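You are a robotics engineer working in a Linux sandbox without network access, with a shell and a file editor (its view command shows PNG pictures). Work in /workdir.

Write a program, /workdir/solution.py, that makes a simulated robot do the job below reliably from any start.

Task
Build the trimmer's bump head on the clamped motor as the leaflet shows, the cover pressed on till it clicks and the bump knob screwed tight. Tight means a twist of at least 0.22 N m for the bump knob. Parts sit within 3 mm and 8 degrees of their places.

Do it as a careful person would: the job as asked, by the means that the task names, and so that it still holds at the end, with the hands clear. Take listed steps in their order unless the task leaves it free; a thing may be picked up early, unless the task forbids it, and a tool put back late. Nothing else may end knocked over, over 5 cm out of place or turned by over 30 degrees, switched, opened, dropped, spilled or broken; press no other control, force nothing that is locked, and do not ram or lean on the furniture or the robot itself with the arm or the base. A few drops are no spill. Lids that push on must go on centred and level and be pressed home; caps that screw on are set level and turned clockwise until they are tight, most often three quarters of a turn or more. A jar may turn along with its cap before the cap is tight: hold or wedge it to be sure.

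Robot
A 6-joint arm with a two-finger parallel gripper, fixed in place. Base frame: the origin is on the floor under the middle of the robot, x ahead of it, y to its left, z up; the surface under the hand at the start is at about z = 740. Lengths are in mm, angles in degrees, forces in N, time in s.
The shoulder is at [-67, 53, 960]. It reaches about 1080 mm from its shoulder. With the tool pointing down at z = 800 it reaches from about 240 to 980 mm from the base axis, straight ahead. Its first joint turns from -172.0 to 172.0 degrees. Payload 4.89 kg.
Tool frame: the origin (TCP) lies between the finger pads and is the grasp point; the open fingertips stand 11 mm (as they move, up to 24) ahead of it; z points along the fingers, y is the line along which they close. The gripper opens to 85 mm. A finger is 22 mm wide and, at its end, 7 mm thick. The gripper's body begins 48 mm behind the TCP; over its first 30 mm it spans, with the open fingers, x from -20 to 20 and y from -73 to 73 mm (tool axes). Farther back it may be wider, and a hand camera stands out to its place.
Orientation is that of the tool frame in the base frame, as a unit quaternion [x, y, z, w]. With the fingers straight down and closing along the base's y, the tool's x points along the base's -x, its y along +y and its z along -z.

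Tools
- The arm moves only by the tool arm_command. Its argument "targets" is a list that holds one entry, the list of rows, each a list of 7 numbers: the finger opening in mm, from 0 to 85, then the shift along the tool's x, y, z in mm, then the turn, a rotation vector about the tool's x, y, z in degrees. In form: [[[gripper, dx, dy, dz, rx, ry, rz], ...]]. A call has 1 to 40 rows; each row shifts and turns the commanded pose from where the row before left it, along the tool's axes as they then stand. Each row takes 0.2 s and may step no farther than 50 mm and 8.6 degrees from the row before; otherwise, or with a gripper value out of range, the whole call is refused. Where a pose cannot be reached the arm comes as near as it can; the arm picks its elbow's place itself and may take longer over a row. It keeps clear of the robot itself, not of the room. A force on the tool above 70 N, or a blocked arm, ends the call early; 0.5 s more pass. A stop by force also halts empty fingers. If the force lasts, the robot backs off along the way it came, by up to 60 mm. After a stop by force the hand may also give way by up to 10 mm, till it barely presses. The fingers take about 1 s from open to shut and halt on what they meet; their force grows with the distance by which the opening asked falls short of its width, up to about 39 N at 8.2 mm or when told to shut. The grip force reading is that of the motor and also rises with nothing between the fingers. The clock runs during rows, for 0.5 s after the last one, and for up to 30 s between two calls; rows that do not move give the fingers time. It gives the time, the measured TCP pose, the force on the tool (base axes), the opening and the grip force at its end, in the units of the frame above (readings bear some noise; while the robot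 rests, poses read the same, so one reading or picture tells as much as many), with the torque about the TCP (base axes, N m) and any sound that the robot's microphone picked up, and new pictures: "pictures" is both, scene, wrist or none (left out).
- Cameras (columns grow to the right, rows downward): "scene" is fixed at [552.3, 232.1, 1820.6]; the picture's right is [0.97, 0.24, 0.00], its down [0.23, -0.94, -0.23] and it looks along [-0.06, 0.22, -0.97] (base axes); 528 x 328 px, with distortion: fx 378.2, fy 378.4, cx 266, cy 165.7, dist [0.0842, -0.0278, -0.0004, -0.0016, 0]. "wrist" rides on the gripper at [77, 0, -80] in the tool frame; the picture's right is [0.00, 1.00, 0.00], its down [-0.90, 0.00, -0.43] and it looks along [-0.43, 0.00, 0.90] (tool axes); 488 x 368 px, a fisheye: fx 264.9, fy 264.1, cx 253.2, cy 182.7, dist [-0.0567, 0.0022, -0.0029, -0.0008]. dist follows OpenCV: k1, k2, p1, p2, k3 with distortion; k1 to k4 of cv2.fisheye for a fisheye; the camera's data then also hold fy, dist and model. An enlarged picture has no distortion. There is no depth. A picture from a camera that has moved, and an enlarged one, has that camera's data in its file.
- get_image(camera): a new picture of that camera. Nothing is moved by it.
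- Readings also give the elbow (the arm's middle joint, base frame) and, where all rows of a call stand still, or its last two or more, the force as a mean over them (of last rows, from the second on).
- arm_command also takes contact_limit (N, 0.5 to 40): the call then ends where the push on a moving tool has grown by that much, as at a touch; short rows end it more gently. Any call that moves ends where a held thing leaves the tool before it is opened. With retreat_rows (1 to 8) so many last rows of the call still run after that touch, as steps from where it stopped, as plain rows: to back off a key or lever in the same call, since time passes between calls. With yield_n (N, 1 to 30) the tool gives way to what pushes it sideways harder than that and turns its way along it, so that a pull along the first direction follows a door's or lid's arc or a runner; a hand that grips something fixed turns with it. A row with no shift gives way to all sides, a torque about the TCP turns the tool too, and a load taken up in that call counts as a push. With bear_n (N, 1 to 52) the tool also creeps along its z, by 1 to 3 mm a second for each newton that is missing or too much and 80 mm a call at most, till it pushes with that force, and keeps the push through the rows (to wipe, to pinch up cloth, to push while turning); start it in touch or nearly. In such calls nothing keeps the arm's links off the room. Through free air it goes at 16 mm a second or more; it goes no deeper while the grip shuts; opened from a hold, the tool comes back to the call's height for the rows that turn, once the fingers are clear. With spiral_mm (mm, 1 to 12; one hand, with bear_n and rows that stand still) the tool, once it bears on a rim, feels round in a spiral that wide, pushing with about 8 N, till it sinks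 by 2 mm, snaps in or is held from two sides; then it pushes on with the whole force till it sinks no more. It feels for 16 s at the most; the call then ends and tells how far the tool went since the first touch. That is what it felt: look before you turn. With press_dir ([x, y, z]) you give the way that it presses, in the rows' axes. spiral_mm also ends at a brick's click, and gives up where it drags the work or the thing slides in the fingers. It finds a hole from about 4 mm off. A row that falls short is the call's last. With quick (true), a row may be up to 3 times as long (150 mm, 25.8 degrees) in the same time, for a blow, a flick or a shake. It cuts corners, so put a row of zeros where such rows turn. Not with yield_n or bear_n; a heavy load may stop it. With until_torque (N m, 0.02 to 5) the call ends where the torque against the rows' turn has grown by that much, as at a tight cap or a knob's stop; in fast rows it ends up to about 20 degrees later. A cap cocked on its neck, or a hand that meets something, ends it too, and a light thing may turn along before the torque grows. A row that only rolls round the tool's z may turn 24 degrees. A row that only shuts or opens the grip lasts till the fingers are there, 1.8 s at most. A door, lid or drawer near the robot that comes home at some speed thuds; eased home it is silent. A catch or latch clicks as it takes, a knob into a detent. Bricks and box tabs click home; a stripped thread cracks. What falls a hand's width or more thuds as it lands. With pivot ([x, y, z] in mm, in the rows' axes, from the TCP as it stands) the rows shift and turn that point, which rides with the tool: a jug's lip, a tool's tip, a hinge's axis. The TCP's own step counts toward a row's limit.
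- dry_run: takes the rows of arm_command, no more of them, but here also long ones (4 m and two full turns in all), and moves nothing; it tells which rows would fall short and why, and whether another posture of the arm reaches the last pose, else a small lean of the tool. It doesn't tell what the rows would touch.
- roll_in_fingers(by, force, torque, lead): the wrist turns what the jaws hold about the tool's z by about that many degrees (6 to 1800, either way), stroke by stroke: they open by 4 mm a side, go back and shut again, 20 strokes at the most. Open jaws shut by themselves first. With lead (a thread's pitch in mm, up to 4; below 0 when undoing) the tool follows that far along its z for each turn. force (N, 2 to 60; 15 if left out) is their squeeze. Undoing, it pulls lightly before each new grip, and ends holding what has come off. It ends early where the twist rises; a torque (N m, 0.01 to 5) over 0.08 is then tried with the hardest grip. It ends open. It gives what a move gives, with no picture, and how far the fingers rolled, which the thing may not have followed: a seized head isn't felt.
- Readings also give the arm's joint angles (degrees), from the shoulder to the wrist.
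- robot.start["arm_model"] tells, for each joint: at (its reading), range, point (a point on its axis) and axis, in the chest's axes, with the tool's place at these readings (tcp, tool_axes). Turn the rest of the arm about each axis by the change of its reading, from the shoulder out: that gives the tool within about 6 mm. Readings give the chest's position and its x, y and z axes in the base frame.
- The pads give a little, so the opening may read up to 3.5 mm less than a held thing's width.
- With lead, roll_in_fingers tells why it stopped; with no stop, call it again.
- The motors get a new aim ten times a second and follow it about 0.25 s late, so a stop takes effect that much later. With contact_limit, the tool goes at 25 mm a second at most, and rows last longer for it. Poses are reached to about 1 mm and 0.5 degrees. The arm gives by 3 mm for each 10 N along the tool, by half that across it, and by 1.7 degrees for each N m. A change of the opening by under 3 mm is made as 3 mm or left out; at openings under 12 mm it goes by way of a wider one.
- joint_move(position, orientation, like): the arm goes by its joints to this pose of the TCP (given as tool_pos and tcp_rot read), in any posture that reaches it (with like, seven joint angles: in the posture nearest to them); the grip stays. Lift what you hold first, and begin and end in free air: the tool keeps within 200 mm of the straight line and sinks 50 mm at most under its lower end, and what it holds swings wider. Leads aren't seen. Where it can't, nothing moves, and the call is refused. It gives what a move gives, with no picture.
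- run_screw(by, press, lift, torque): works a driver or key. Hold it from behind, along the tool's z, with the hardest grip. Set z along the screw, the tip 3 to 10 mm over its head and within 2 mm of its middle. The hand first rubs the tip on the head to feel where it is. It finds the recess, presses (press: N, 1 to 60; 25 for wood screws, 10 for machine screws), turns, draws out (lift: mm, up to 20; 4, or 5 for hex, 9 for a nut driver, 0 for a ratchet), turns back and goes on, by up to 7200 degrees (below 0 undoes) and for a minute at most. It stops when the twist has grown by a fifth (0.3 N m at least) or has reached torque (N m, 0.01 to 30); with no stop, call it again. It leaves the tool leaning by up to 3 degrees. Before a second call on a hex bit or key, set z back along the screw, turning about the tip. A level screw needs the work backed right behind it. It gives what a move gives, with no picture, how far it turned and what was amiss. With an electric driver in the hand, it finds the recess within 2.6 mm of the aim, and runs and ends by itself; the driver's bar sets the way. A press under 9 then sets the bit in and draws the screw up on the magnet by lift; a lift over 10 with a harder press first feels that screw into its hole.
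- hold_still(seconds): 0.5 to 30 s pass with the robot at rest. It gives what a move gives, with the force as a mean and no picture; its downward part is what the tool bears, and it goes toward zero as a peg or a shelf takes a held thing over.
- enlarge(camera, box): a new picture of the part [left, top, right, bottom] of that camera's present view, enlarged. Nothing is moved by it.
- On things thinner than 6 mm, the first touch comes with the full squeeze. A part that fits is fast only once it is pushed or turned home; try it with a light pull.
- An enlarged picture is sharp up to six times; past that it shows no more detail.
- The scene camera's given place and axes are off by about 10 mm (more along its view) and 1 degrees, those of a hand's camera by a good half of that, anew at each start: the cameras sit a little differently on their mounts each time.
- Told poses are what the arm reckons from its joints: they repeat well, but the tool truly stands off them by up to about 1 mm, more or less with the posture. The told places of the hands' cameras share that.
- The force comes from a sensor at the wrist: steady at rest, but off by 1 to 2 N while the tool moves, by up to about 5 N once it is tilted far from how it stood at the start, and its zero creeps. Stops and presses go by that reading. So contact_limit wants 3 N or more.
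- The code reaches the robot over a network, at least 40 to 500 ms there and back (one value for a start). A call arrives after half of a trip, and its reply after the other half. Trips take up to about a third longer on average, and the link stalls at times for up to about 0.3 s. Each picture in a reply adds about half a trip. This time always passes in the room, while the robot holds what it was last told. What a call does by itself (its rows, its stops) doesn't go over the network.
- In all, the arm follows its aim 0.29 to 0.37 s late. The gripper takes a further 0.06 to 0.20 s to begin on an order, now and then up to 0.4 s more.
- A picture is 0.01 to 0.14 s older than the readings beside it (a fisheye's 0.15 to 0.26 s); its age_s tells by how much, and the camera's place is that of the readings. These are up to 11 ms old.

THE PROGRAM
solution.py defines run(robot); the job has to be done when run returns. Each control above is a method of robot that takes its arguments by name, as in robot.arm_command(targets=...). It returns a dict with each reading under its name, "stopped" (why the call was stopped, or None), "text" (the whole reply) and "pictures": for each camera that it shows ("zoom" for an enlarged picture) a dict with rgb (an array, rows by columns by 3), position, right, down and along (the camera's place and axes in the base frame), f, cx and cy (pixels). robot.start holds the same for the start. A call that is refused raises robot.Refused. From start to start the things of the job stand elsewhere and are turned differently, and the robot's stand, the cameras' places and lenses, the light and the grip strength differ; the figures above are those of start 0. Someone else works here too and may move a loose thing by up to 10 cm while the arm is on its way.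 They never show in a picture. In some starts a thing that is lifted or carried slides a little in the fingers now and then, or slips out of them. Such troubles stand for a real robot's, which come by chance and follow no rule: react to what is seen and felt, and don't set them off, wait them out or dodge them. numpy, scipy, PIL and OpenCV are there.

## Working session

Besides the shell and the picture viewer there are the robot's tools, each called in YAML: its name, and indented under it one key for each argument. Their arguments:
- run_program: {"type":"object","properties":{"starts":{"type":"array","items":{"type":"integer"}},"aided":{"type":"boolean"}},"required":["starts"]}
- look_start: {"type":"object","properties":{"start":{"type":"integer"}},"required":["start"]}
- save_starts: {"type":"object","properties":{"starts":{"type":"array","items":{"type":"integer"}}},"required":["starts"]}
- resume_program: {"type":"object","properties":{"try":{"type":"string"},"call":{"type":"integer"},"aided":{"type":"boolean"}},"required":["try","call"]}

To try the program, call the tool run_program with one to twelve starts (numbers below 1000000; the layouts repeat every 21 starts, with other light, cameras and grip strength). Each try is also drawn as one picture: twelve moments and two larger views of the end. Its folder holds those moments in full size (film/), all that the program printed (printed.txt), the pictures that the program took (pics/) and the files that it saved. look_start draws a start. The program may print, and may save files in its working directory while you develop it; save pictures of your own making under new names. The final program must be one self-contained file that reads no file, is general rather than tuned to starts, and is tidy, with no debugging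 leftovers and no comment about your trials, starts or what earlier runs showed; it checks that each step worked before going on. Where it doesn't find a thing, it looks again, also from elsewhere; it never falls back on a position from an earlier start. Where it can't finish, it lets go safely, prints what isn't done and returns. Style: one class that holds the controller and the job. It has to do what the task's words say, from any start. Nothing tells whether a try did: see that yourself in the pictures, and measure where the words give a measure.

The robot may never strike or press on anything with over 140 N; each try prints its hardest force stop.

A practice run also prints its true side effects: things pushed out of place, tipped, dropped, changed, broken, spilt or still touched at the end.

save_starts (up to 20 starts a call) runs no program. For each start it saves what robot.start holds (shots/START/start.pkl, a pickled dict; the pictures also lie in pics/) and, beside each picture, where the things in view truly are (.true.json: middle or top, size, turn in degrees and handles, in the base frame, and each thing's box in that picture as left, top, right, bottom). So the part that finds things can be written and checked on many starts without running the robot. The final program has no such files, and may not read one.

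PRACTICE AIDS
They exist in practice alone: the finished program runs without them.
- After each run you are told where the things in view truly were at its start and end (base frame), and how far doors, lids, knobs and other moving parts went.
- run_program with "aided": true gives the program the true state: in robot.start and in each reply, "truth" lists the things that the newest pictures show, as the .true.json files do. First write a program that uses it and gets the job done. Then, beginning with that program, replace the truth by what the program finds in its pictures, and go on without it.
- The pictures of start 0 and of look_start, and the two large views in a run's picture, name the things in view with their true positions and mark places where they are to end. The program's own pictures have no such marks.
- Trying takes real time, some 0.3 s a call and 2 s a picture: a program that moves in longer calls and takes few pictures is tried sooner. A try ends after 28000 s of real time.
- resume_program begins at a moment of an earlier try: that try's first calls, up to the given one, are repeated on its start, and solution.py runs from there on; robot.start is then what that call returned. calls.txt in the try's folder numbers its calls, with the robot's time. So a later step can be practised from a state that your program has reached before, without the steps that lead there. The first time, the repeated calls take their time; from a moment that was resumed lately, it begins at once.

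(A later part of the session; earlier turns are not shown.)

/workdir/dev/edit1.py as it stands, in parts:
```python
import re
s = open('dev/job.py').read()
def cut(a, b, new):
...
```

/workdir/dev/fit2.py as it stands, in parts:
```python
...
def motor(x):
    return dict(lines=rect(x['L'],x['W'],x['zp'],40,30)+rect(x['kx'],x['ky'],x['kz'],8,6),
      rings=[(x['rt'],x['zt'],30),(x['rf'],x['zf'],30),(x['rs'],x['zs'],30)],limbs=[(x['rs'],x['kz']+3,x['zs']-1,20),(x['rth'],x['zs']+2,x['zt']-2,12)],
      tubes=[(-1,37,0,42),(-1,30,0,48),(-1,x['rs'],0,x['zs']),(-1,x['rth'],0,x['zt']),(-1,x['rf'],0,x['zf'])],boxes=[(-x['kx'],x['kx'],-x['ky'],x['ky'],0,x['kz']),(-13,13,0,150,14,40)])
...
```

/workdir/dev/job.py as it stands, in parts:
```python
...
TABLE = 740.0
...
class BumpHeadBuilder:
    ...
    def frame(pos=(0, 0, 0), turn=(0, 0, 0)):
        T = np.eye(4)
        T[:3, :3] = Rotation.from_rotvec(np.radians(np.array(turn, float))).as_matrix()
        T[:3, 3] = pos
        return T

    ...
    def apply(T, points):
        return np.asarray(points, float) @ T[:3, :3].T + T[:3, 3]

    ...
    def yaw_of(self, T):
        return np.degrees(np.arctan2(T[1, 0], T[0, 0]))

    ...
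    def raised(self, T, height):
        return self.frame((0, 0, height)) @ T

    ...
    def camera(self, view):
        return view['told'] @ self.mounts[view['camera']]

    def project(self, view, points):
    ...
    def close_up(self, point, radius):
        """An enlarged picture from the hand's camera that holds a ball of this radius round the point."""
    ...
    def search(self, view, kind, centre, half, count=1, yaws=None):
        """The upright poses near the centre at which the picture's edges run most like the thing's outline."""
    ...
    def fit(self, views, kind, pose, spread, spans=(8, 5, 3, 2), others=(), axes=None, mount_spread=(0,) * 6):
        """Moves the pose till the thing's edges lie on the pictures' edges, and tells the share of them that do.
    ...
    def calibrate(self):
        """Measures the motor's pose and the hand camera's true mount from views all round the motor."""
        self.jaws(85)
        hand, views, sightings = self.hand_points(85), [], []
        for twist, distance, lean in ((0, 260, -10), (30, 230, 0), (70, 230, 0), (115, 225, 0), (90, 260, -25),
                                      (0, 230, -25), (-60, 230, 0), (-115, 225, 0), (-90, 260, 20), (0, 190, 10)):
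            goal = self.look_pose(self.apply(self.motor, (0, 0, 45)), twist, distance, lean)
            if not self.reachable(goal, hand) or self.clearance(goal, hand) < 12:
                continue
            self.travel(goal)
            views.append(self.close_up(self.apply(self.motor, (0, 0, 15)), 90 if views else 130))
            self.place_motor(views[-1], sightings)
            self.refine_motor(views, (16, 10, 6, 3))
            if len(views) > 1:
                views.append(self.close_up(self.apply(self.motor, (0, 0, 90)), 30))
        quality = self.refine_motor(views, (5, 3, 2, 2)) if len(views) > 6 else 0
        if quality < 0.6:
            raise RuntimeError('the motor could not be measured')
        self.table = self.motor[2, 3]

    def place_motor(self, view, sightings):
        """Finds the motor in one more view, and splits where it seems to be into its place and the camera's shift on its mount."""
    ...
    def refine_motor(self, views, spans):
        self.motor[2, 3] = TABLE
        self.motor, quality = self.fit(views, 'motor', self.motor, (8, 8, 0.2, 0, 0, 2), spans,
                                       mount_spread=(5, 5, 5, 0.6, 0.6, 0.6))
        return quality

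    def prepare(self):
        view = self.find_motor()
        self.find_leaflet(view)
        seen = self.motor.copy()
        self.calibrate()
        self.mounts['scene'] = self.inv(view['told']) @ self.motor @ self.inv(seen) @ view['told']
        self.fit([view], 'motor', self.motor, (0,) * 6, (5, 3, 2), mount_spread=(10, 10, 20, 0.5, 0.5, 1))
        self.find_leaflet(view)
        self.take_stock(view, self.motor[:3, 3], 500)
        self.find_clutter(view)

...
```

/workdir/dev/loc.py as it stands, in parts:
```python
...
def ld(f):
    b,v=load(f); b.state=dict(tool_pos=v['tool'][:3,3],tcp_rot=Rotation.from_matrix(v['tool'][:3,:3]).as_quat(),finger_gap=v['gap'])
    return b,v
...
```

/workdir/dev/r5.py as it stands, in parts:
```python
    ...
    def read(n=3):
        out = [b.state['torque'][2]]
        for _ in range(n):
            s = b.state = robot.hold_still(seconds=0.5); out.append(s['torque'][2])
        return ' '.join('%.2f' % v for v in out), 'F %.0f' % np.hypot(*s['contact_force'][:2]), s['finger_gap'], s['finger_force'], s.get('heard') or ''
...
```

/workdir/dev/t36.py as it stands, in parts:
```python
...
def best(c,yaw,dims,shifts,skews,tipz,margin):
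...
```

```bash
cd /workdir; cat dev/t40.py; cat dev/t16.py; cat dev/off.py; cat dev/dbg3.py
```

```text
from t16 import *
from multiprocessing import Pool
def one(a):
    p,extra=a
    m=re.search(r'motor q ([\d.]+) (\d+) mount \[(.*?)\] at \[(.*?)\]',open(p+'/log.txt').read())
    if not m: return None
    n=int(m[2]); b,v0=ld(p+'/view_002.pkl'); vs=[ld(p+'/view_%03d.pkl'%i)[1] for i in range(2,2+n)]
    rng=np.random.default_rng(n+int(p.split('start')[1])); d=rng.normal(size=3); d*=extra/np.linalg.norm(d)
    for v in vs: v['told']=v['told']@b.frame(d,rng.normal(size=3)*0)
    views,sight,scores=[],[],[]
    for i,v in enumerate(vs):
        views.append(v)
        if i==0 or i%2==1:
            b.place_motor(v,sight); scores.append(sight[-1][1]); b.refine_motor(views,(16,10,6,3))
    q=b.refine_motor(views,(5,3,2,2))
    old=np.array(m[4].replace('|','').split(),float)
    return p[5:],float(m[1]),q,np.hypot(*(b.motor[:2,3]-old[:2])),b.motor[2,3]-old[2],min(scores),np.linalg.norm((b.frame(d)@b.mounts['wrist'])[:3,3])
if __name__=='__main__':
    ps=[p for r in sys.argv[2].split(',') for p in sorted(glob.glob('runs/%s_start*'%r))]
    with Pool(4) as P: R=[r for r in P.map(one,[(p,float(sys.argv[1])) for p in ps]) if r]
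    A=np.array([r[1:] for r in R])
    print(len(R),'q old/new med',np.median(A[:,:2],0).round(2).tolist(),'shift med %.2f'%np.median(A[:,2]),'min search score %.2f'%A[:,4].min(),'mount max %.0f'%A[:,5].max())
    for r in R:
        if r[2]<r[1]-0.03 or r[3]>0.35 or r[2]<0.7 or abs(r[4])>0.4: print(r[0],*['%.2f'%x for x in r[1:]])
# re-score saved sight / in-hand / inspect views with the present code
from loc import *
import re
np.set_printoptions(suppress=True, precision=1, linewidth=200)
class Fake(BumpHeadBuilder):
    def close_up(self,*a): return self.v
    def face(self,*a): self.n=getattr(self,'n',0)+1; return self.n==1
    def locate(self,*a,**k):
        self.res=super().locate(*a,**k); return self.res
def cases(kind,tag,runs='018'):
    for f in sorted(glob.glob('runs/%s_start*/fit_*_%s_%s*.jpg'%(runs,kind,tag))):
        vf=f.split('fit_')[0]+'view_%s.pkl'%f.split('fit_')[1][:3]
        b,v=ld(vf); b.__class__=Fake; b.v=v
        yield vf.split('start')[1].replace('/view_0',':')[:-4],b,v
def run1(b,v,kind,tag):
    if tag=='sight':
        part=(b.listed(kind) or [None])[0]
        if part is None: return None
        b.forget(part)
        b.sight(part,22)
    elif tag=='measure_held': b.measure_held()
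    else:
        b.inspect(kind,b.seat_of(*STEPS[len(b.built)]))
    m,pose=b.res
    ts=[t for t in v['truth'] if t['name']==N[kind]]
    e=min([np.array(t['centre'])-b.middle(kind,pose) for t in ts]+[np.full(3,99.)],key=np.linalg.norm) if pose is not None else np.full(3,99.)
    return m,pose,e
if __name__=='__main__':
  for kind in sys.argv[1].split(','):
    for tag in ('sight','measure_held','inspect'):
        out=[]
        for name,b,v in cases(kind,tag):
            r=run1(b,v,kind,tag)
            if r: out.append((r[0],name,r[2]))
        E=np.array([o[2] for o in out if np.linalg.norm(o[2])<6])
        print(kind,tag,' '.join('%.2f'%o[0] for o in sorted(out,key=lambda o:o[0])[:6]),'med %.2f'%np.median([o[0] for o in out]),'| worst',[o[1] for o in sorted(out,key=lambda o:o[0])[:3]],'err mean',E.mean(0),'sd',E.std(0))
import sys, pickle, glob, time
sys.path.insert(0, 'dev')
from job import *
import job
N = dict(housing='spool housing', eyelet='line eyelet', spring='coil spring', collar='thrust collar', spool='wound spool', cover='housing cover', knob='bump knob')
class R: pass
def load(path):
    d = pickle.load(open(path, 'rb'))
    n = int(path.split('start')[1].split('/')[0]) % 21
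    r = R(); r.start = pickle.load(open(f'shots/{n if n < 20 else 0}/start.pkl', 'rb')); b = BumpHeadBuilder(r)
    b.mounts = d['mounts']; b.motor = d['motor']; b.leaflet = d['leaflet']; b.loose = d['loose']; b.built = d['built']; b.held = d['held']; b.table = d.get('table', 740.0)
    d['image'] = cv2.GaussianBlur(d['rgb'].astype(np.float32), (0, 0), 0.7)
    return b, d
def truth(d):
    return [(k, t) for t in d['truth'] for k in N if N[k] == t['name']]
def overviews():
    for p in sorted(glob.glob('runs/01[56]_start*')):
        b, v = load(p + '/view_001.pkl')
        d2 = pickle.load(open(p + '/view_002.pkl', 'rb'))
        b.motor = d2['motor']; v['truth'] = d2['truth']
        b.find_leaflet(v)
        yield p[-2:], b, v

import pickle, os, time, traceback
NAMES = dict(housing='spool housing', eyelet='line eyelet', spring='coil spring', collar='thrust collar', spool='wound spool', cover='housing cover', knob='bump knob')
LOG = []
LIMIT = 900
def say(*a):
    with open('log.txt', 'a') as f: print(*a, file=f)
class Spy:
    def __init__(s, robot, n=0): s.r = robot; s.n = n; s.start = robot.start; s.Refused = robot.Refused; s.last_truth = None
    def __getattr__(s, name):
        f = getattr(s.r, name)
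        def g(**k):
            s.n += 1
            if s.n > LIMIT: raise TimeoutError('call limit')
            out = f(**k)
            if out.get('truth') is not None: s.last_truth = out['truth']
            if 'tool_pos' in out and 'touch' not in str(k.get('x')) and (out['stopped'] or out.get('heard') or name == 'roll_in_fingers' or 'short' in out['text']):
                extra = [l for l in out['text'].split('\n') if not l.startswith(('time', 'tool', 'tcp', 'contact', 'torque', 'finger', 'joint', 'elbow', 'chest', 'truth', 'mean'))]
                say('      #%d' % s.n, [e[:150].split(';')[0].replace('the force on the tool changed by as much as was asked', 'touch') for e in extra], out['tool_pos'], 'F', out['contact_force'], 'gap', out['finger_gap'])
            return out
        return g
def fmt(T):
    return '[%.1f %.1f %.1f | %.1f %.1f %.1f]' % (*T[:3, 3], *BumpHeadBuilder.turn_of(T))
class Dev(BumpHeadBuilder):
    k = 0; tag = ''; depth = 0
    def log(self, *a):
        s = self.state
        say('%6.1f #%d' % (s['time_s'], self.robot.n), '  ' * self.depth, *a, '| z %.1f' % s['tool_pos'][2], 'gap', s['finger_gap'])
    def true(self, kind, near):
        T = [t for t in self.robot.last_truth or [] if t['name'] == NAMES.get(kind)]
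        if not T: return ''
        t = min(T, key=lambda t: np.linalg.norm(np.array(t['centre']) - near))
        return 'true-est %s tilt %s yaw %s' % (np.round(np.array(t['centre']) - near, 1).tolist(), t['tilt'], t['yaw'])
    def make_view(self, picture, camera):
        v = super().make_view(picture, camera)
        self.k += 1; v['id'] = self.k
        d = dict(v, image=None, rgb=np.asarray(picture['rgb']), mounts=dict(self.mounts), tag=self.tag, motor=self.motor, leaflet=self.leaflet, clutter=None if self.clutter is None else self.clutter.data[::3], loose=self.loose, built=self.built, held=self.held, trail=self.trail, table=self.table, opening=self.opening, truth=self.robot.last_truth, call=self.robot.n, shoulder=self.shoulder, lens=self.lens)
        pickle.dump(d, open('view_%03d.pkl' % self.k, 'wb'))
        return v
    def draw(self, view, kind, pose, others=(), text='', more=''):
        if view['image'].shape[1] > 600: return
        im = (255 * (view['image'][..., ::-1] / 255) ** 0.75).astype(np.uint8).copy()
        if pose is not None:
            e = self.seen_edges(view, kind, pose, others)
            for p in self.project(view, self.apply(pose, e[:, :3])):
                cv2.circle(im, tuple(int(v * 16) for v in p), 12, (0, 255, 0), -1, cv2.LINE_AA, 4)
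        cv2.putText(im, text, (4, 480), 0, 0.5, (255, 255, 0))
        cv2.imwrite('fit_%03d_%s_%s%s.jpg' % (view['id'], kind, self.tag, more), im)
    def refine_motor(self, views, spans):
        q = super().refine_motor(views, spans)
        if spans[0] == 5: self.log('motor q %.2f' % q, len(views), 'mount', fmt(self.mounts['wrist']), 'at', fmt(self.motor))
        return q
    def locate(self, view, kind, guesses, doubt, spread, *a, **k):
        m, P = super().locate(view, kind, guesses, doubt, spread, *a, **k)
        if self.tag == 'examine':
            self.last_view = view
            return m, P
        self.draw(view, kind, P, self.head(), 'm %.2f' % m)
        if P is not None:
            ax = a[0] if a else np.eye(4); mv = ax[:3, :3].T @ (self.middle(kind, P) - self.middle(kind, guesses[len(guesses) // 2 if self.tag == 'sight' else 0]))
            self.log(self.tag, kind, 'v%d' % view['id'], 'm %.2f' % m, 'moved', np.round(mv, 1).tolist(), 'tilt %.0f' % np.degrees(np.arccos(np.clip(P[2, 2], -1, 1))), self.true(kind, self.middle(kind, P)))
        return m, P
    def note(self, kind, m, P, needed):
        super().note(kind, m, P, needed)
        if self.tag == 'examine': self.draw(self.last_view, kind, P, self.head(), 'm %.2f' % m)
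        if P is not None and m > needed - 0.2 and (self.built or m < 1.2 or self.tag != 'take_stock'):
            self.log('note', self.tag, kind, 'v%d' % self.k, 'm %.2f' % m, 'tilt %.0f' % np.degrees(np.arccos(np.clip(P[2, 2], -1, 1))), np.round(self.middle(kind, P)).tolist(), self.true(kind, self.middle(kind, P)))
    def plan_grip(self, part):
        g = super().plan_grip(part)
        T = part['pose'] @ g['pose']; lean = np.degrees(np.arctan2(-T[2, 0], T[2, 2]) - np.pi)
        if self.tag == 'pick' and (T[2, 2] > -0.96 or g['room'] < 6 or not g['proper']):
            self.log('grip', part['kind'], 'twist %.0f lean %.0f room %.1f proper %s' % (self.twist(T), self.wrap(lean), g['room'], g['proper']))
        return g
    def lower(self, seat, *a):
        r = super().lower(seat, *a)
        self.log('lowered', self.held['kind'], r, fmt(self.inv(seat) @ self.tool @ self.held['in_hand']))
        return r
    def send(self, rows, **o):
        r = super().send(rows, **o); LOG.append(self.state['torque'][2]); return r
    def tighten_knob(self, g):
        del LOG[:]; r = super().tighten_knob(g); self.log('tight', r, len(LOG), LOG[-16:]); return r
    def find_leaflet(self, view):
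        super().find_leaflet(view); self.log('leaflet', None if self.leaflet is None else fmt(self.inv(self.motor) @ self.leaflet))
def traced(name):
    def g(self, *a, **k):
        tag, self.tag = self.tag, name
        self.depth += 1
        try:
            r = getattr(super(Traced, self), name)(*a, **k)
        finally:
            self.depth -= 1; self.tag = tag
        if name not in ('sight', 'measure_held', 'hover', 'inspect', 'pick', 'take_stock', 'examine') or r is False or (r is None and name not in ('take_stock', 'examine')):
            self.log(name, *[x for x in a if isinstance(x, str)], '->', r if r is None or isinstance(r, (bool, np.bool_)) else 'ok')
        return r
    return g
class Traced(Dev): pass
for _n in ('take_stock', 'survey', 'scan', 'look_on_head', 'look_round_head', 'examine', 'sight', 'measure_held', 'pick', 'set_down', 'hover', 'press_cover', 'screw_knob', 'inspect', 'install'):
    if hasattr(Dev, _n): setattr(Traced, _n, traced(_n))
def run(robot):
    b = Traced(Spy(robot))
    try:
        b.build()
        print('built', len(b.built), 'calls', b.robot.n)
    except Exception:
        print(traceback.format_exc())
```

```bash
cd /workdir; nproc; cat > dev/t41.py <<'E'
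from t16 import *
from multiprocessing import Pool
def one(a):
    p,extra,K,last=a
    m=re.search(r'motor q ([\d.]+) (\d+) mount \[(.*?)\] at \[(.*?)\]',open(p+'/log.txt').read())
    if not m: return None
    n=int(m[2]); b,v0=ld(p+'/view_002.pkl'); vs=[ld(p+'/view_%03d.pkl'%i)[1] for i in range(2,2+n)]
    rng=np.random.default_rng(n+int(p.split('start')[1])); d=rng.normal(size=3); d*=extra/np.linalg.norm(d)
    for v in vs: v['told']=v['told']@b.frame(d,rng.normal(size=3)*0)
    views,sight,scores=[],[],[]
    for i,v in enumerate(vs):
        views.append(v)
        if i==0 or i%2==1:
            if len(sight)<2*K:
                b.place_motor(v,sight); scores.append(sight[-1][1])
            b.refine_motor(views,(16,10,6,3))
    if last: b.refine_motor(views,(16,10,6,3))
    q=b.refine_motor(views,(5,3,2,2))
    old=np.array(m[4].replace('|','').split(),float)
    return p[5:],float(m[1]),q,np.hypot(*(b.motor[:2,3]-old[:2])),b.motor[2,3]-old[2],min(scores),np.linalg.norm((b.frame(d)@b.mounts['wrist'])[:3,3])
if __name__=='__main__':
    ps=[p for r in sys.argv[1].split(',') for p in sorted(glob.glob('runs/%s_start*'%r))]
    for spec in sys.argv[2:]:
        extra,K,last=map(int,spec.split(','))
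        with Pool(4) as P: R=[r for r in P.map(one,[(p,extra,K,last) for p in ps]) if r]
        A=np.array([r[1:] for r in R])
        print(spec,len(R),'q old/new med',np.median(A[:,:2],0).round(2).tolist(),'min %.2f'%A[:,1].min(),'shift med %.2f'%np.median(A[:,2]),'min search score %.2f'%A[:,4].min(),'mount max %.0f'%A[:,5].max(),flush=True)
        for r in R:
            if r[2]<r[1]-0.03 or r[3]>0.35 or r[2]<0.7 or abs(r[4])>0.4: print('   ',r[0],*['%.2f'%x for x in r[1:]])
E
export OMP_NUM_THREADS=1 OPENBLAS_NUM_THREADS=1; time python3 dev/t41.py 029,030,032,038 0,4,0 0,4,1 12,4,0 12,4,1
```

```text
2
0,4,0 42 q old/new med [0.85, 0.85] min 0.59 shift med 0.04 min search score 0.63 mount max 20
    030_start95 0.88 0.59 0.10 -0.97 0.64 19.75
    038_start132 0.41 0.87 13.86 -0.46 0.75 11.40
0,4,1 42 q old/new med [0.85, 0.86] min 0.59 shift med 0.04 min search score 0.63 mount max 20
    030_start95 0.88 0.59 0.10 -0.96 0.64 19.74
    038_start132 0.41 0.87 13.85 -0.46 0.75 11.39
12,4,0 42 q old/new med [0.85, 0.85] min 0.55 shift med 0.04 min search score 0.52 mount max 20
    030_start95 0.88 0.59 0.11 -0.90 0.52 20.21
    038_start132 0.41 0.87 13.86 -0.46 0.75 11.41
    038_start137 0.79 0.55 0.19 1.27 0.60 16.92
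12,4,1 42 q old/new med [0.85, 0.86] min 0.56 shift med 0.04 min search score 0.52 mount max 20
    030_start95 0.88 0.59 0.11 -0.93 0.52 19.76
    038_start132 0.41 0.87 13.85 -0.46 0.75 11.38
    038_start137 0.79 0.56 0.18 1.30 0.60 16.96
real	4m20.062s
user	8m27.275s
sys	0m2.415s
```

```bash
cd /workdir; cp dev/job.py dev/job_v7b.py; python3 - <<'E'
s=open('dev/job.py').read()
old=s[s.index("            self.place_motor(views[-1], sightings)\n"):s.index("    def prepare(self):")]
new='''            self.refine_motor(views, (16, 10, 6, 3), self.place_motor(views[-1], sightings))
            if len(views) > 1:
                views.append(self.close_up(self.apply(self.motor, (0, 0, 90)), 30))
        quality = self.refine_motor(views, (5, 3, 2, 2)) if len(views) > 6 else 0
        if quality < 0.6:
            raise RuntimeError('the motor could not be measured')
        self.table = self.motor[2, 3]

    def place_motor(self, view, sightings):
        """Finds the motor in one more view, and splits where it seems to be into its place and the camera's shift on its mount."""
        told = dict(view, camera=None)
        score, seen = self.search(told, 'motor', self.motor[:3, 3], 60, yaws=self.yaw_of(self.motor) + np.arange(-6, 7, 2))[0]
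        axes, ray = view['told'][:3, :3], (seen - view['told'])[:3, 3]
        sightings.extend(score * np.c_[np.eye(2), np.outer(ray[:2] / ray[2], axes[2]) - axes[:2], seen[:2, 3]])
        rows = np.vstack([*sightings, 0.15 * np.eye(6)[2:5]])
        x, y, *shift = np.linalg.lstsq(rows[:, :5], rows[:, 5], rcond=None)[0]
        return self.frame((x, y, TABLE), (0, 0, self.yaw_of(seen))), self.frame(shift)

    def refine_motor(self, views, spans, *guesses):
        """Fits the motor and the camera's mount to the views, from their present values and from each guess; keeps the best."""
        fits = []
        for motor, self.mounts['wrist'] in ((self.motor, self.mounts['wrist']), *guesses):
            motor = self.raised(motor, TABLE - motor[2, 3])
            motor, quality = self.fit(views, 'motor', motor, (8, 8, 0.2, 0, 0, 2), spans, mount_spread=(5, 5, 5, 0.6, 0.6, 0.6))
            fits.append((quality, motor, self.mounts['wrist']))
        quality, self.motor, self.mounts['wrist'] = max(fits, key=lambda fit: fit[0])
        return quality

'''
s=s.replace(old,new)
s=s.replace("        return view['told'] @ self.mounts[view['camera']]\n","        return view['told'] @ self.mounts.get(view['camera'], np.eye(4))\n")
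open('dev/job.py','w').write(s)
s=open('dev/t41.py').read()
s=s.replace("""            if len(sight)<2*K:
                b.place_motor(v,sight); scores.append(sight[-1][1])
            b.refine_motor(views,(16,10,6,3))
""","""            b.refine_motor(views,(16,10,6,3),b.place_motor(v,sight)); scores.append(sight[-1][1])
""").replace('Pool(4)','Pool(2)')
open('dev/t41.py','w').write(s)
s=open('dev/dbg3.py').read()
s=s.replace("def refine_motor(self, views, spans):\n        q = super().refine_motor(views, spans)","def refine_motor(self, views, spans, *g):\n        q = super().refine_motor(views, spans, *g)")
open('dev/dbg3.py','w').write(s)
E
export OMP_NUM_THREADS=1 OPENBLAS_NUM_THREADS=1; time python3 dev/t41.py 029,030,032,038 0,4,0 12,4,0 20,4,0
```

```text
0,4,0 42 q old/new med [0.85, 0.86] min 0.76 shift med 0.04 min search score 0.53 mount max 15
    038_start132 0.41 0.87 13.86 -0.46 0.64 11.41
12,4,0 42 q old/new med [0.85, 0.86] min 0.76 shift med 0.04 min search score 0.46 mount max 15
    038_start132 0.41 0.87 13.86 -0.47 0.64 11.41
20,4,0 42 q old/new med [0.85, 0.86] min 0.71 shift med 0.04 min search score 0.36 mount max 15
    038_start132 0.41 0.87 13.86 -0.47 0.63 11.41
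    038_start137 0.79 0.71 0.10 0.28 0.46 11.77
real	6m16.639s
user	10m57.482s
sys	0m2.108s
```

```bash
cd /workdir; grep -n "knob" runs/038_start141/log.txt | head -40 | cut -c1-220; ls runs/038_start141 | grep knob | head -30; cat dev/loc.py | head -60
```

```text
131: 760.2 #438        sight knob v108 m 1.39 moved [0.5, 0.3, 0.0] tilt 0 true-est [1.1, 0.1, 1.0] tilt 0 yaw 68.0 | z 829.1 gap 58.1
132: 763.5 #440        sight knob v109 m 1.33 moved [-0.0, -0.0, 0.0] tilt 0 true-est [1.1, 0.1, 1.0] tilt 0 yaw 68.0 | z 791.0 gap 58.1
133: 779.4 #446      DROP knob d 26 | z 895.6 gap 71.0
134: 783.1 #449      LANDED knob v110 r 703 z 17 tilt 90 [458. 533.] | z 987.5 gap 84.6
135: 787.6 #456    scan knob -> None | z 939.9 gap 84.6
136: 857.7 #461        note examine knob v119 m 0.98 tilt 131 [627.0, 719.0, 760.0] true-est [727.4, -154.9, -4.3] tilt 90 yaw 45.0 | z 939.7 gap 84.6
137: 857.7 #461    scan knob -> None | z 939.7 gap 84.6
138: 907.4 #463        note examine knob v120 m 1.65 tilt 4 [650.0, 511.0, 838.0] true-est [703.6, 53.4, -82.0] tilt 90 yaw 45.0 | z 984.3 gap 84.6
139: 907.4 #463    look_on_head knob -> None | z 984.3 gap 84.6
140: 907.4 #463      grip knob twist 10 lean 4 room 3.9 proper True | z 984.3 gap 84.6
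141: 913.2 #466        sight knob v121 m 1.77 moved [1.6, 1.0, -3.6] tilt 1 true-est [701.9, 52.4, -78.4] tilt 90 yaw 45.0 | z 914.3 gap 58.1
142: 913.2 #466      grip knob twist 46 lean 1 room 0.9 proper True | z 914.3 gap 58.1
143: 919.0 #469        sight knob v122 m 1.94 moved [0.8, 0.2, -2.2] tilt 0 true-est [701.1, 52.1, -76.1] tilt 90 yaw 45.0 | z 873.3 gap 58.1
145: 937.3 #484    scan knob -> None | z 940.6 gap 85.0
146:1007.5 #489        note examine knob v131 m 0.89 tilt 129 [628.0, 717.0, 760.0] true-est [725.9, -152.7, -4.4] tilt 90 yaw 45.0 | z 940.0 gap 85.0
147:1007.5 #489    scan knob -> None | z 940.0 gap 85.0
148:1060.0 #491        note examine knob v132 m 1.96 tilt 1 [651.0, 512.0, 834.0] true-est [702.5, 51.9, -78.2] tilt 90 yaw 45.0 | z 983.9 gap 85.0
149:1060.0 #491    look_on_head knob -> None | z 983.9 gap 85.0
150:1060.0 #491      grip knob twist -14 lean 1 room 0.7 proper True | z 983.9 gap 85.0
151:1066.8 #494        sight knob v133 m 1.94 moved [-0.2, 0.4, -1.5] tilt 0 true-est [702.7, 51.5, -76.7] tilt 90 yaw 45.0 | z 910.8 gap 58.5
152:1066.8 #494      grip knob twist 6 lean 0 room -0.6 proper True | z 910.8 gap 58.5
153:1073.1 #497        sight knob v134 m 1.96 moved [0.3, -0.4, -0.7] tilt 0 true-est [702.4, 51.9, -76.0] tilt 90 yaw 45.0 | z 871.1 gap 58.5
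156:1095.8 #516    scan knob -> None | z 939.6 gap 85.0
157:1170.7 #521        note examine knob v143 m 0.86 tilt 130 [627.0, 717.0, 760.0] true-est [727.2, -153.4, -4.4] tilt 90 yaw 45.0 | z 939.2 gap 85.0
158:1170.7 #521    scan knob -> None | z 939.2 gap 85.0
159:1224.0 #523        note examine knob v144 m 1.93 tilt 1 [652.0, 512.0, 833.0] true-est [702.5, 52.2, -77.4] tilt 90 yaw 45.0 | z 984.0 gap 85.0
160:1224.0 #523    look_on_head knob -> None | z 984.0 gap 85.0
161:1224.0 #523      grip knob twist -21 lean 1 room -0.0 proper True | z 984.0 gap 85.0
162:1232.9 #527        sight knob v145 m 1.93 moved [-0.1, 0.8, -0.8] tilt 0 true-est [702.5, 51.3, -76.6] tilt 90 yaw 45.0 | z 910.1 gap 58.5
163:1232.9 #527      grip knob twist 3 lean -0 room -0.7 proper True | z 910.1 gap 58.5
164:1239.4 #530        sight knob v146 m 1.92 moved [0.2, -0.6, -0.6] tilt 0 true-est [702.3, 52.0, -76.0] tilt 90 yaw 45.0 | z 871.3 gap 58.5
166:1252.9 #538        measure_held knob v147 m 1.53 moved [0.2, 0.3, -0.5] tilt 0 true-est [701.2, 50.5, -126.1] tilt 90 yaw 45.0 | z 901.2 gap 48.8
167:1265.5 #546      measure_held knob v148 m 1.49 moved [0.1, 0.0, -0.0] tilt 1 true-est [701.5, 50.6, -95.3] tilt 90 yaw 45.0 | z 870.4 gap 48.8
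168:1265.5 #546    lowered knob True [0.0 -1.0 -1.7 | -0.6 -1.2 -1.6] | z 870.4 gap 48.8
179:1646.1 #730  RESULT knob FAILED TimeoutError('call limit') | z 867.2 gap 7.4
fit_108_knob_sight.jpg
fit_109_knob_sight.jpg
fit_112_knob_examine.jpg
fit_113_knob_examine.jpg
fit_114_knob_examine.jpg
fit_115_knob_examine.jpg
fit_117_knob_examine.jpg
fit_118_knob_examine.jpg
fit_119_knob_examine.jpg
fit_120_knob_examine.jpg
fit_121_knob_sight.jpg
fit_122_knob_sight.jpg
fit_124_knob_examine.jpg
fit_125_knob_examine.jpg
fit_126_knob_examine.jpg
fit_127_knob_examine.jpg
fit_129_knob_examine.jpg
fit_130_knob_examine.jpg
fit_131_knob_examine.jpg
fit_132_knob_examine.jpg
fit_133_knob_sight.jpg
fit_134_knob_sight.jpg
fit_136_knob_examine.jpg
fit_137_knob_examine.jpg
fit_138_knob_examine.jpg
fit_139_knob_examine.jpg
fit_141_knob_examine.jpg
fit_142_knob_examine.jpg
fit_143_knob_examine.jpg
fit_144_knob_examine.jpg
import sys; sys.path.insert(0,'dev')
from off import *
import types
def edge_field(image):
    gx, gy = (cv2.Sobel(np.sqrt(image + 4), -1, *d) / 8 for d in ((1, 0), (0, 1)))
    c, s, energy = (cv2.GaussianBlur(v.sum(axis=2), (0, 0), 0.8) for v in (gx * gx - gy * gy, 2 * gx * gy, gx * gx + gy * gy))
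    return c / (energy + FLOOR), s / (energy + FLOOR)
FLOOR=0.04
def draw_edges(self, view, edges, pose):
    pixels = self.project(view, self.apply(pose, edges[:, :3]))
    tangent = self.project(view, self.apply(pose, edges[:, :3] + 0.1 * edges[:, 3:])) - pixels
    return pixels, tangent / (np.linalg.norm(tangent, axis=1, keepdims=True) + 1e-9)
def agreement(self, view, kind, pose, others=()):
    edges = self.seen_edges(view, kind, pose, others)
    if len(edges) <= 12: return 0.0
    pixels, tangent = draw_edges(self, view, edges, pose)
    def step(a, b):
        grid = pixels[:, None] + np.linspace(-3, 3, 5)[:, None] * b[:, None]
        sides = [cv2.remap(view['image'], (grid + side * a[:, None]).astype(np.float32), None, cv2.INTER_LINEAR) for side in (-1.5, 1.5)]
        return ((sides[1] - sides[0]).mean(axis=1) ** 2).sum(axis=1)
    normal = tangent[:, ::-1] * (-1, 1)
    across, along = step(normal, tangent), 4 * step(tangent, normal / 2)
    return float(np.mean((across - along) / (across + along + 36)))
def locate(self, view, kind, guesses, doubt, spread, others=(), axes=None, tries=6):
    """doubt: half-widths along the three axes, one of them zero."""
    axes = np.eye(4) if axes is None else axes
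    scale = view['f'] / np.linalg.norm(self.camera(view)[:3, 3] - guesses[0][:3, 3])
    step = max(1.5 / scale, max(doubt) / 24)
    shrink = 1 / (step * scale)
    c, s = edge_field(cv2.resize(view['image'], None, fx=shrink, fy=shrink, interpolation=cv2.INTER_AREA))
    field = np.dstack([c, s])
    grid = np.stack(np.meshgrid(*[np.arange(-round(d / step), round(d / step) + 1) * step for d in doubt], indexing='ij'), axis=3)
    shifts = grid.reshape(-1, 3) @ axes[:3, :3].T
    peaks = []
    for pose in guesses:
        edges = self.seen_edges(view, kind, pose, others)
        if len(edges) > 12:
            pixels, (tx, ty) = draw_edges(self, view, edges, pose)[0], draw_edges(self, view, edges, pose)[1].T
            middle = self.middle(kind, pose)
            moves = self.project(view, middle + shifts) - self.project(view, middle)
            spots = ((pixels + moves[:, None] + 0.5) * shrink - 0.5).astype(np.float32)
            score = (cv2.remap(field, spots, None, cv2.INTER_LINEAR) * np.c_[ty * ty - tx * tx, -2 * tx * ty]).sum(axis=2).mean(axis=1)
            for _ in range(3):
                best = score.argmax()
                peaks.append((score[best], self.frame(shifts[best]) @ pose))
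                score[np.linalg.norm(moves - moves[best], axis=1) < 3.5 / shrink] = -1
    best = -1.0, None, 0
    for _, pose in sorted(peaks, key=lambda peak: -peak[0])[:tries]:
        T = axes.copy(); T[:3, 3] = self.middle(kind, pose)
        pose, q = self.fit([view], kind, pose, spread, self.spans(view, pose, 2 * step + 0.4), others, T)
        best = max(best, (agreement(self, view, kind, pose, others), pose, q), key=lambda match: match[0])
    return best
def ld(f):
    b,v=load(f); b.state=dict(tool_pos=v['tool'][:3,3],tcp_rot=Rotation.from_matrix(v['tool'][:3,:3]).as_quat(),finger_gap=v['gap'])
    return b,v
def show(b,view,kind,pose,others=(),text=''):
    im = (255 * (view['image'][..., ::-1] / 255) ** 0.75).astype(np.uint8).copy()
    e = b.seen_edges(view, kind, pose, others)
    for p in b.project(view, b.apply(pose, e[:, :3])):
        cv2.circle(im, tuple(int(v * 16) for v in p), 12, (0, 255, 0), -1, cv2.LINE_AA, 4)
```

```bash
cd /workdir; grep -n "knob" runs/038_start134/log.txt | head -60 | cut -c1-220; tail -5 runs/038_start134/printed.txt; cat dev/drop2.py
```

```text
115: 774.0 #372        sight knob v87 m 1.47 moved [0.2, 0.3, 0.0] tilt 0 true-est [-0.2, 0.1, -0.4] tilt 0 yaw 149.0 | z 831.0 gap 58.0
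116: 777.4 #374        sight knob v88 m 1.31 moved [0.2, -0.0, 0.0] tilt 0 true-est [-0.4, 0.1, -0.4] tilt 0 yaw 149.0 | z 791.4 gap 58.0
117: 799.7 #386      DROP knob d 76 | z 882.5 gap 70.9
118: 803.4 #389      LANDED knob v89 r 93 z 14 tilt 165 [ 68. -63.] | z 990.0 gap 85.3
119: 807.8 #393        note examine knob v91 m 0.83 tilt 153 [696.0, 386.0, 759.0] true-est [-2.3, -0.7, -3.7] tilt 165 yaw -80.0 | z 940.7 gap 85.3
120: 807.8 #394    scan knob -> None | z 940.7 gap 85.3
121: 850.8 #397    scan knob -> None | z 942.1 gap 85.3
122: 873.7 #399        note examine knob v95 m 1.96 tilt 1 [688.0, 475.0, 837.0] true-est [5.8, -90.1, -82.1] tilt 165 yaw -80.0 | z 986.3 gap 85.3
123: 873.7 #399    look_on_head knob -> None | z 986.3 gap 85.3
124: 873.7 #399      grip knob twist -1 lean 1 room 2.3 proper True | z 986.3 gap 85.3
125: 879.5 #402        sight knob v96 m 1.96 moved [0.9, 1.0, -3.2] tilt 0 true-est [4.9, -91.0, -78.9] tilt 165 yaw -80.0 | z 914.2 gap 58.3
126: 879.5 #402      grip knob twist 23 lean 0 room -0.7 proper True | z 914.2 gap 58.3
127: 885.9 #405        sight knob v97 m 1.97 moved [0.8, -0.3, -0.7] tilt 0 true-est [4.1, -90.7, -78.2] tilt 165 yaw -80.0 | z 872.2 gap 58.3
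130: 907.4 #420    scan knob -> None | z 942.0 gap 85.3
131: 947.1 #424    scan knob -> None | z 941.1 gap 85.3
132: 990.4 #426        note examine knob v104 m 1.93 tilt 1 [689.0, 476.0, 835.0] true-est [5.0, -90.8, -80.0] tilt 165 yaw -80.0 | z 986.9 gap 85.3
133: 990.4 #426    look_on_head knob -> None | z 986.9 gap 85.3
134: 990.4 #426      grip knob twist -18 lean 1 room 0.1 proper True | z 986.9 gap 85.3
135: 998.1 #429        sight knob v105 m 1.98 moved [0.2, 1.0, -1.5] tilt 0 true-est [4.8, -91.8, -78.5] tilt 165 yaw -80.0 | z 911.5 gap 58.0
136: 998.1 #429      grip knob twist 0 lean -0 room -1.1 proper True | z 911.5 gap 58.0
137:1002.9 #431        sight knob v106 m 1.93 moved [-0.0, -0.6, -0.6] tilt 0 true-est [4.9, -91.2, -77.9] tilt 165 yaw -80.0 | z 871.7 gap 58.0
140:1025.4 #446        note examine knob v108 m 1.00 tilt 156 [695.0, 385.0, 759.0] true-est [-1.3, 0.2, -3.7] tilt 165 yaw -80.0 | z 941.2 gap 85.3
141:1025.4 #446    scan knob -> None | z 941.2 gap 85.3
142:1025.4 #446      grip knob twist -1 lean -44 room 10.0 proper False | z 941.2 gap 85.3
143:1054.6 #452        sight knob v109 m 0.65 moved [-2.0, -0.4, -0.1] tilt 155 true-est [0.7, 0.5, -2.2] tilt 165 yaw -80.0 | z 834.9 gap 59.0
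145:1054.6 #453        note examine knob v110 m 1.01 tilt 162 [695.0, 386.0, 756.0] true-est [-1.2, -0.6, -0.9] tilt 165 yaw -80.0 | z 834.9 gap 59.0
147:1082.1 #458        note examine knob v112 m 1.01 tilt 160 [695.0, 385.0, 757.0] true-est [-1.1, -0.2, -2.0] tilt 165 yaw -80.0 | z 941.5 gap 85.3
148:1082.1 #459    scan knob -> None | z 941.5 gap 85.3
149:1127.8 #463    scan knob -> None | z 941.8 gap 85.3
150:1172.7 #465        note examine knob v117 m 1.96 tilt 2 [688.0, 475.0, 837.0] true-est [5.7, -90.1, -81.8] tilt 165 yaw -80.0 | z 985.6 gap 85.3
151:1172.7 #465    look_on_head knob -> None | z 985.6 gap 85.3
152:1172.7 #465      grip knob twist 40 lean 2 room 1.8 proper True | z 985.6 gap 85.3
153:1179.8 #468        sight knob v118 m 1.97 moved [1.9, 0.5, -2.6] tilt 0 true-est [3.8, -90.5, -79.2] tilt 165 yaw -80.0 | z 913.1 gap 58.0
154:1179.8 #468      grip knob twist 31 lean 0 room -0.4 proper True | z 913.1 gap 58.0
155:1184.8 #470        sight knob v119 m 1.94 moved [-0.2, -0.0, -1.2] tilt 0 true-est [4.0, -90.5, -78.0] tilt 165 yaw -80.0 | z 873.7 gap 58.0
158:1206.8 #485        note examine knob v121 m 1.10 tilt 160 [695.0, 385.0, 757.0] true-est [-0.8, 0.1, -2.5] tilt 165 yaw -80.0 | z 941.9 gap 85.3
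159:1206.8 #486    scan knob -> None | z 941.9 gap 85.3
160:1251.8 #489    scan knob -> None | z 942.0 gap 85.3
161:1276.7 #491        note examine knob v125 m 1.93 tilt 1 [689.0, 476.0, 836.0] true-est [5.4, -90.7, -80.5] tilt 165 yaw -80.0 | z 986.0 gap 85.3
162:1276.7 #491    look_on_head knob -> None | z 986.0 gap 85.3
163:1276.7 #491      grip knob twist -33 lean 1 room 0.8 proper True | z 986.0 gap 85.3
164:1284.3 #494        sight knob v126 m 1.95 moved [0.5, 1.2, -1.6] tilt 0 true-est [5.0, -91.9, -78.9] tilt 165 yaw -80.0 | z 912.2 gap 58.0
165:1284.3 #494      grip knob twist -1 lean -0 room -0.7 proper True | z 912.2 gap 58.0
166:1290.9 #497        sight knob v127 m 1.89 moved [0.2, -0.7, -0.8] tilt 0 true-est [4.7, -91.2, -78.1] tilt 165 yaw -80.0 | z 871.9 gap 58.0
168:1311.6 #512    scan knob -> None | z 942.5 gap 85.3
169:1356.8 #515    scan knob -> None | z 941.4 gap 85.3
170:1380.2 #517        note examine knob v133 m 1.93 tilt 1 [689.0, 476.0, 835.0] true-est [4.9, -90.9, -80.0] tilt 165 yaw -80.0 | z 986.4 gap 85.3
171:1380.2 #517    look_on_head knob -> None | z 986.4 gap 85.3
172:1380.2 #517      grip knob twist -27 lean 1 room 0.2 proper True | z 986.4 gap 85.3
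173:1388.1 #520        sight knob v134 m 1.97 moved [0.3, 1.0, -1.2] tilt 0 true-est [4.6, -91.9, -78.9] tilt 165 yaw -80.0 | z 911.4 gap 58.0
174:1388.1 #520      grip knob twist -1 lean -0 room -0.8 proper True | z 911.4 gap 58.0
175:1394.8 #523        sight knob v135 m 1.93 moved [-0.0, -0.8, -0.7] tilt 0 true-est [4.6, -91.1, -78.1] tilt 165 yaw -80.0 | z 871.7 gap 58.0
176:1394.8 #523      grip knob twist -3 lean -0 room -1.4 proper True | z 871.7 gap 58.0
177:1398.5 #525        sight knob v136 m 1.93 moved [-0.2, -0.1, 0.1] tilt 0 true-est [4.8, -91.0, -78.2] tilt 165 yaw -80.0 | z 871.8 gap 58.0
180:1417.3 #538    scan knob -> None | z 941.9 gap 85.3
181:1460.7 #541    scan knob -> None | z 941.5 gap 85.3
182:1486.0 #543        note examine knob v142 m 1.92 tilt 1 [689.0, 475.0, 837.0] true-est [5.4, -90.3, -81.6] tilt 165 yaw -80.0 | z 985.8 gap 85.3
183:1486.0 #543    look_on_head knob -> None | z 985.8 gap 85.3
184:1486.0 #543      grip knob twist 19 lean 1 room 1.8 proper True | z 985.8 gap 85.3
185:1492.4 #546        sight knob v143 m 1.95 moved [1.0, 0.4, -2.6] tilt 0 true-est [4.4, -90.7, -79.0] tilt 165 yaw -80.0 | z 913.1 gap 58.0
Trouble with the spool: the part slipped out of the fingers.
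Trouble with the spool: let go.
Trouble with the cover: let go.
Trouble with the knob: let go.
built 7 calls 670

class Dropper(Traced):
    """Lets a part go in motion on its way to the head, to practise the recovery."""
    drops = []; seat = None
    def follow(self, path, **o):
        if not (self.held and self.drops and self.tag == 'hover' and len(path) > 3): return super().follow(path, **o)
        d, kind, held = self.drops[0], self.held['kind'], self.held
        gaps = [self.apart(T @ held['in_hand'], self.seat) for T in path]
        at = next((i for i, g in enumerate(gaps) if g < d), len(path) - 1)
        self.drops = self.drops[1:]
        path = path[:at + 2] + [path[min(at + 1, len(path) - 1)]] * 2
        steps = [self.inv(a) @ b for a, b in zip(path, path[1:])]
        rows = [[0.0 if i < at - 2 else float(min(85, held['width'] + 25))] + [float(v) for v in (*s[:3, 3], *self.turn_of(s))] for i, s in enumerate(steps)]
        for first in range(0, len(rows), 40):
            self.state = self.robot.arm_command(targets=[rows[first:first + 40]])
            if self.state['stopped']: break
        self.opening = float(min(85, held['width'] + 25)); self.held = None
        self.trail.append((self.tool @ held['in_hand'])[:3, 3])
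        self.state = self.robot.hold_still(seconds=1.5)
        self.log('DROP', kind, 'd %.0f' % d)
        self.face(self.apply(self.motor, (0, 0, 30)), 330); self.tag = 'dropped'; self.close_up(self.apply(self.motor, (0, 0, 30)), 200); self.tag = 'install'
        for t in self.robot.last_truth:
            if t['name'] == NAMES[kind]:
                q = self.apply(self.inv(self.motor), t['centre'])
                self.log('LANDED', kind, 'v%d' % self.k, 'r %.0f z %.0f tilt %s' % (np.hypot(*q[:2]), q[2], t['tilt']), np.round(q[:2]))
        global LIMIT
        LIMIT = self.robot.n + 280
        raise InterruptedError('let go')
    def build(self):
        global LIMIT
        self.rng = np.random.default_rng(int(abs(self.robot.start['pictures']['scene']['rgb'].astype(np.int64).sum())))
        self.prepare()
        for kind, place in STEPS:
            if kind not in PLAN: continue
            count, lo, hi = PLAN[kind]
            self.drops = list(self.rng.uniform(lo, hi, int(count + self.rng.random())))
            LIMIT = self.robot.n + 260
            try:
                self.seat = self.seat_of(kind, place)
                self.install(kind, self.seat)
                self.log('RESULT', kind, 'ok')
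            except Exception as e:
                self.depth = 0
                self.log('RESULT', kind, 'FAILED', repr(e) if isinstance(e, (RuntimeError, TimeoutError)) else traceback.format_exc())
                return
            if self.robot.n > 750: return
PLAN = dict(housing=(0.3, 20, 120), eyelet=(0.5, 5, 70), spring=(0.5, 10, 70), collar=(0.5, 10, 70), spool=(0.6, 30, 120), cover=(0.7, 30, 90), knob=(0.6, 15, 90))
def run(robot):
    b = Dropper(Spy(robot))
    try:
        b.build()
        print('built', len(b.built), 'calls', b.robot.n)
    except Exception:
        print(traceback.format_exc())
```

```bash
cd /workdir; python3 - <<'E'
import cv2,numpy as np
fs=['runs/038_start134/fit_%s.jpg'%n for n in ('087_knob_sight','091_knob_examine','095_knob_examine','097_knob_sight','109_knob_sight','110_knob_examine')]+['runs/038_start141/fit_119_knob_examine.jpg','runs/038_start141/fit_120_knob_examine.jpg']
ims=[cv2.resize(cv2.imread(f),(380,380)) for f in fs]
cv2.imwrite('v/k.png',np.vstack([np.hstack(ims[:4]),np.hstack(ims[4:])]))
E
```

```text
(no output)
```

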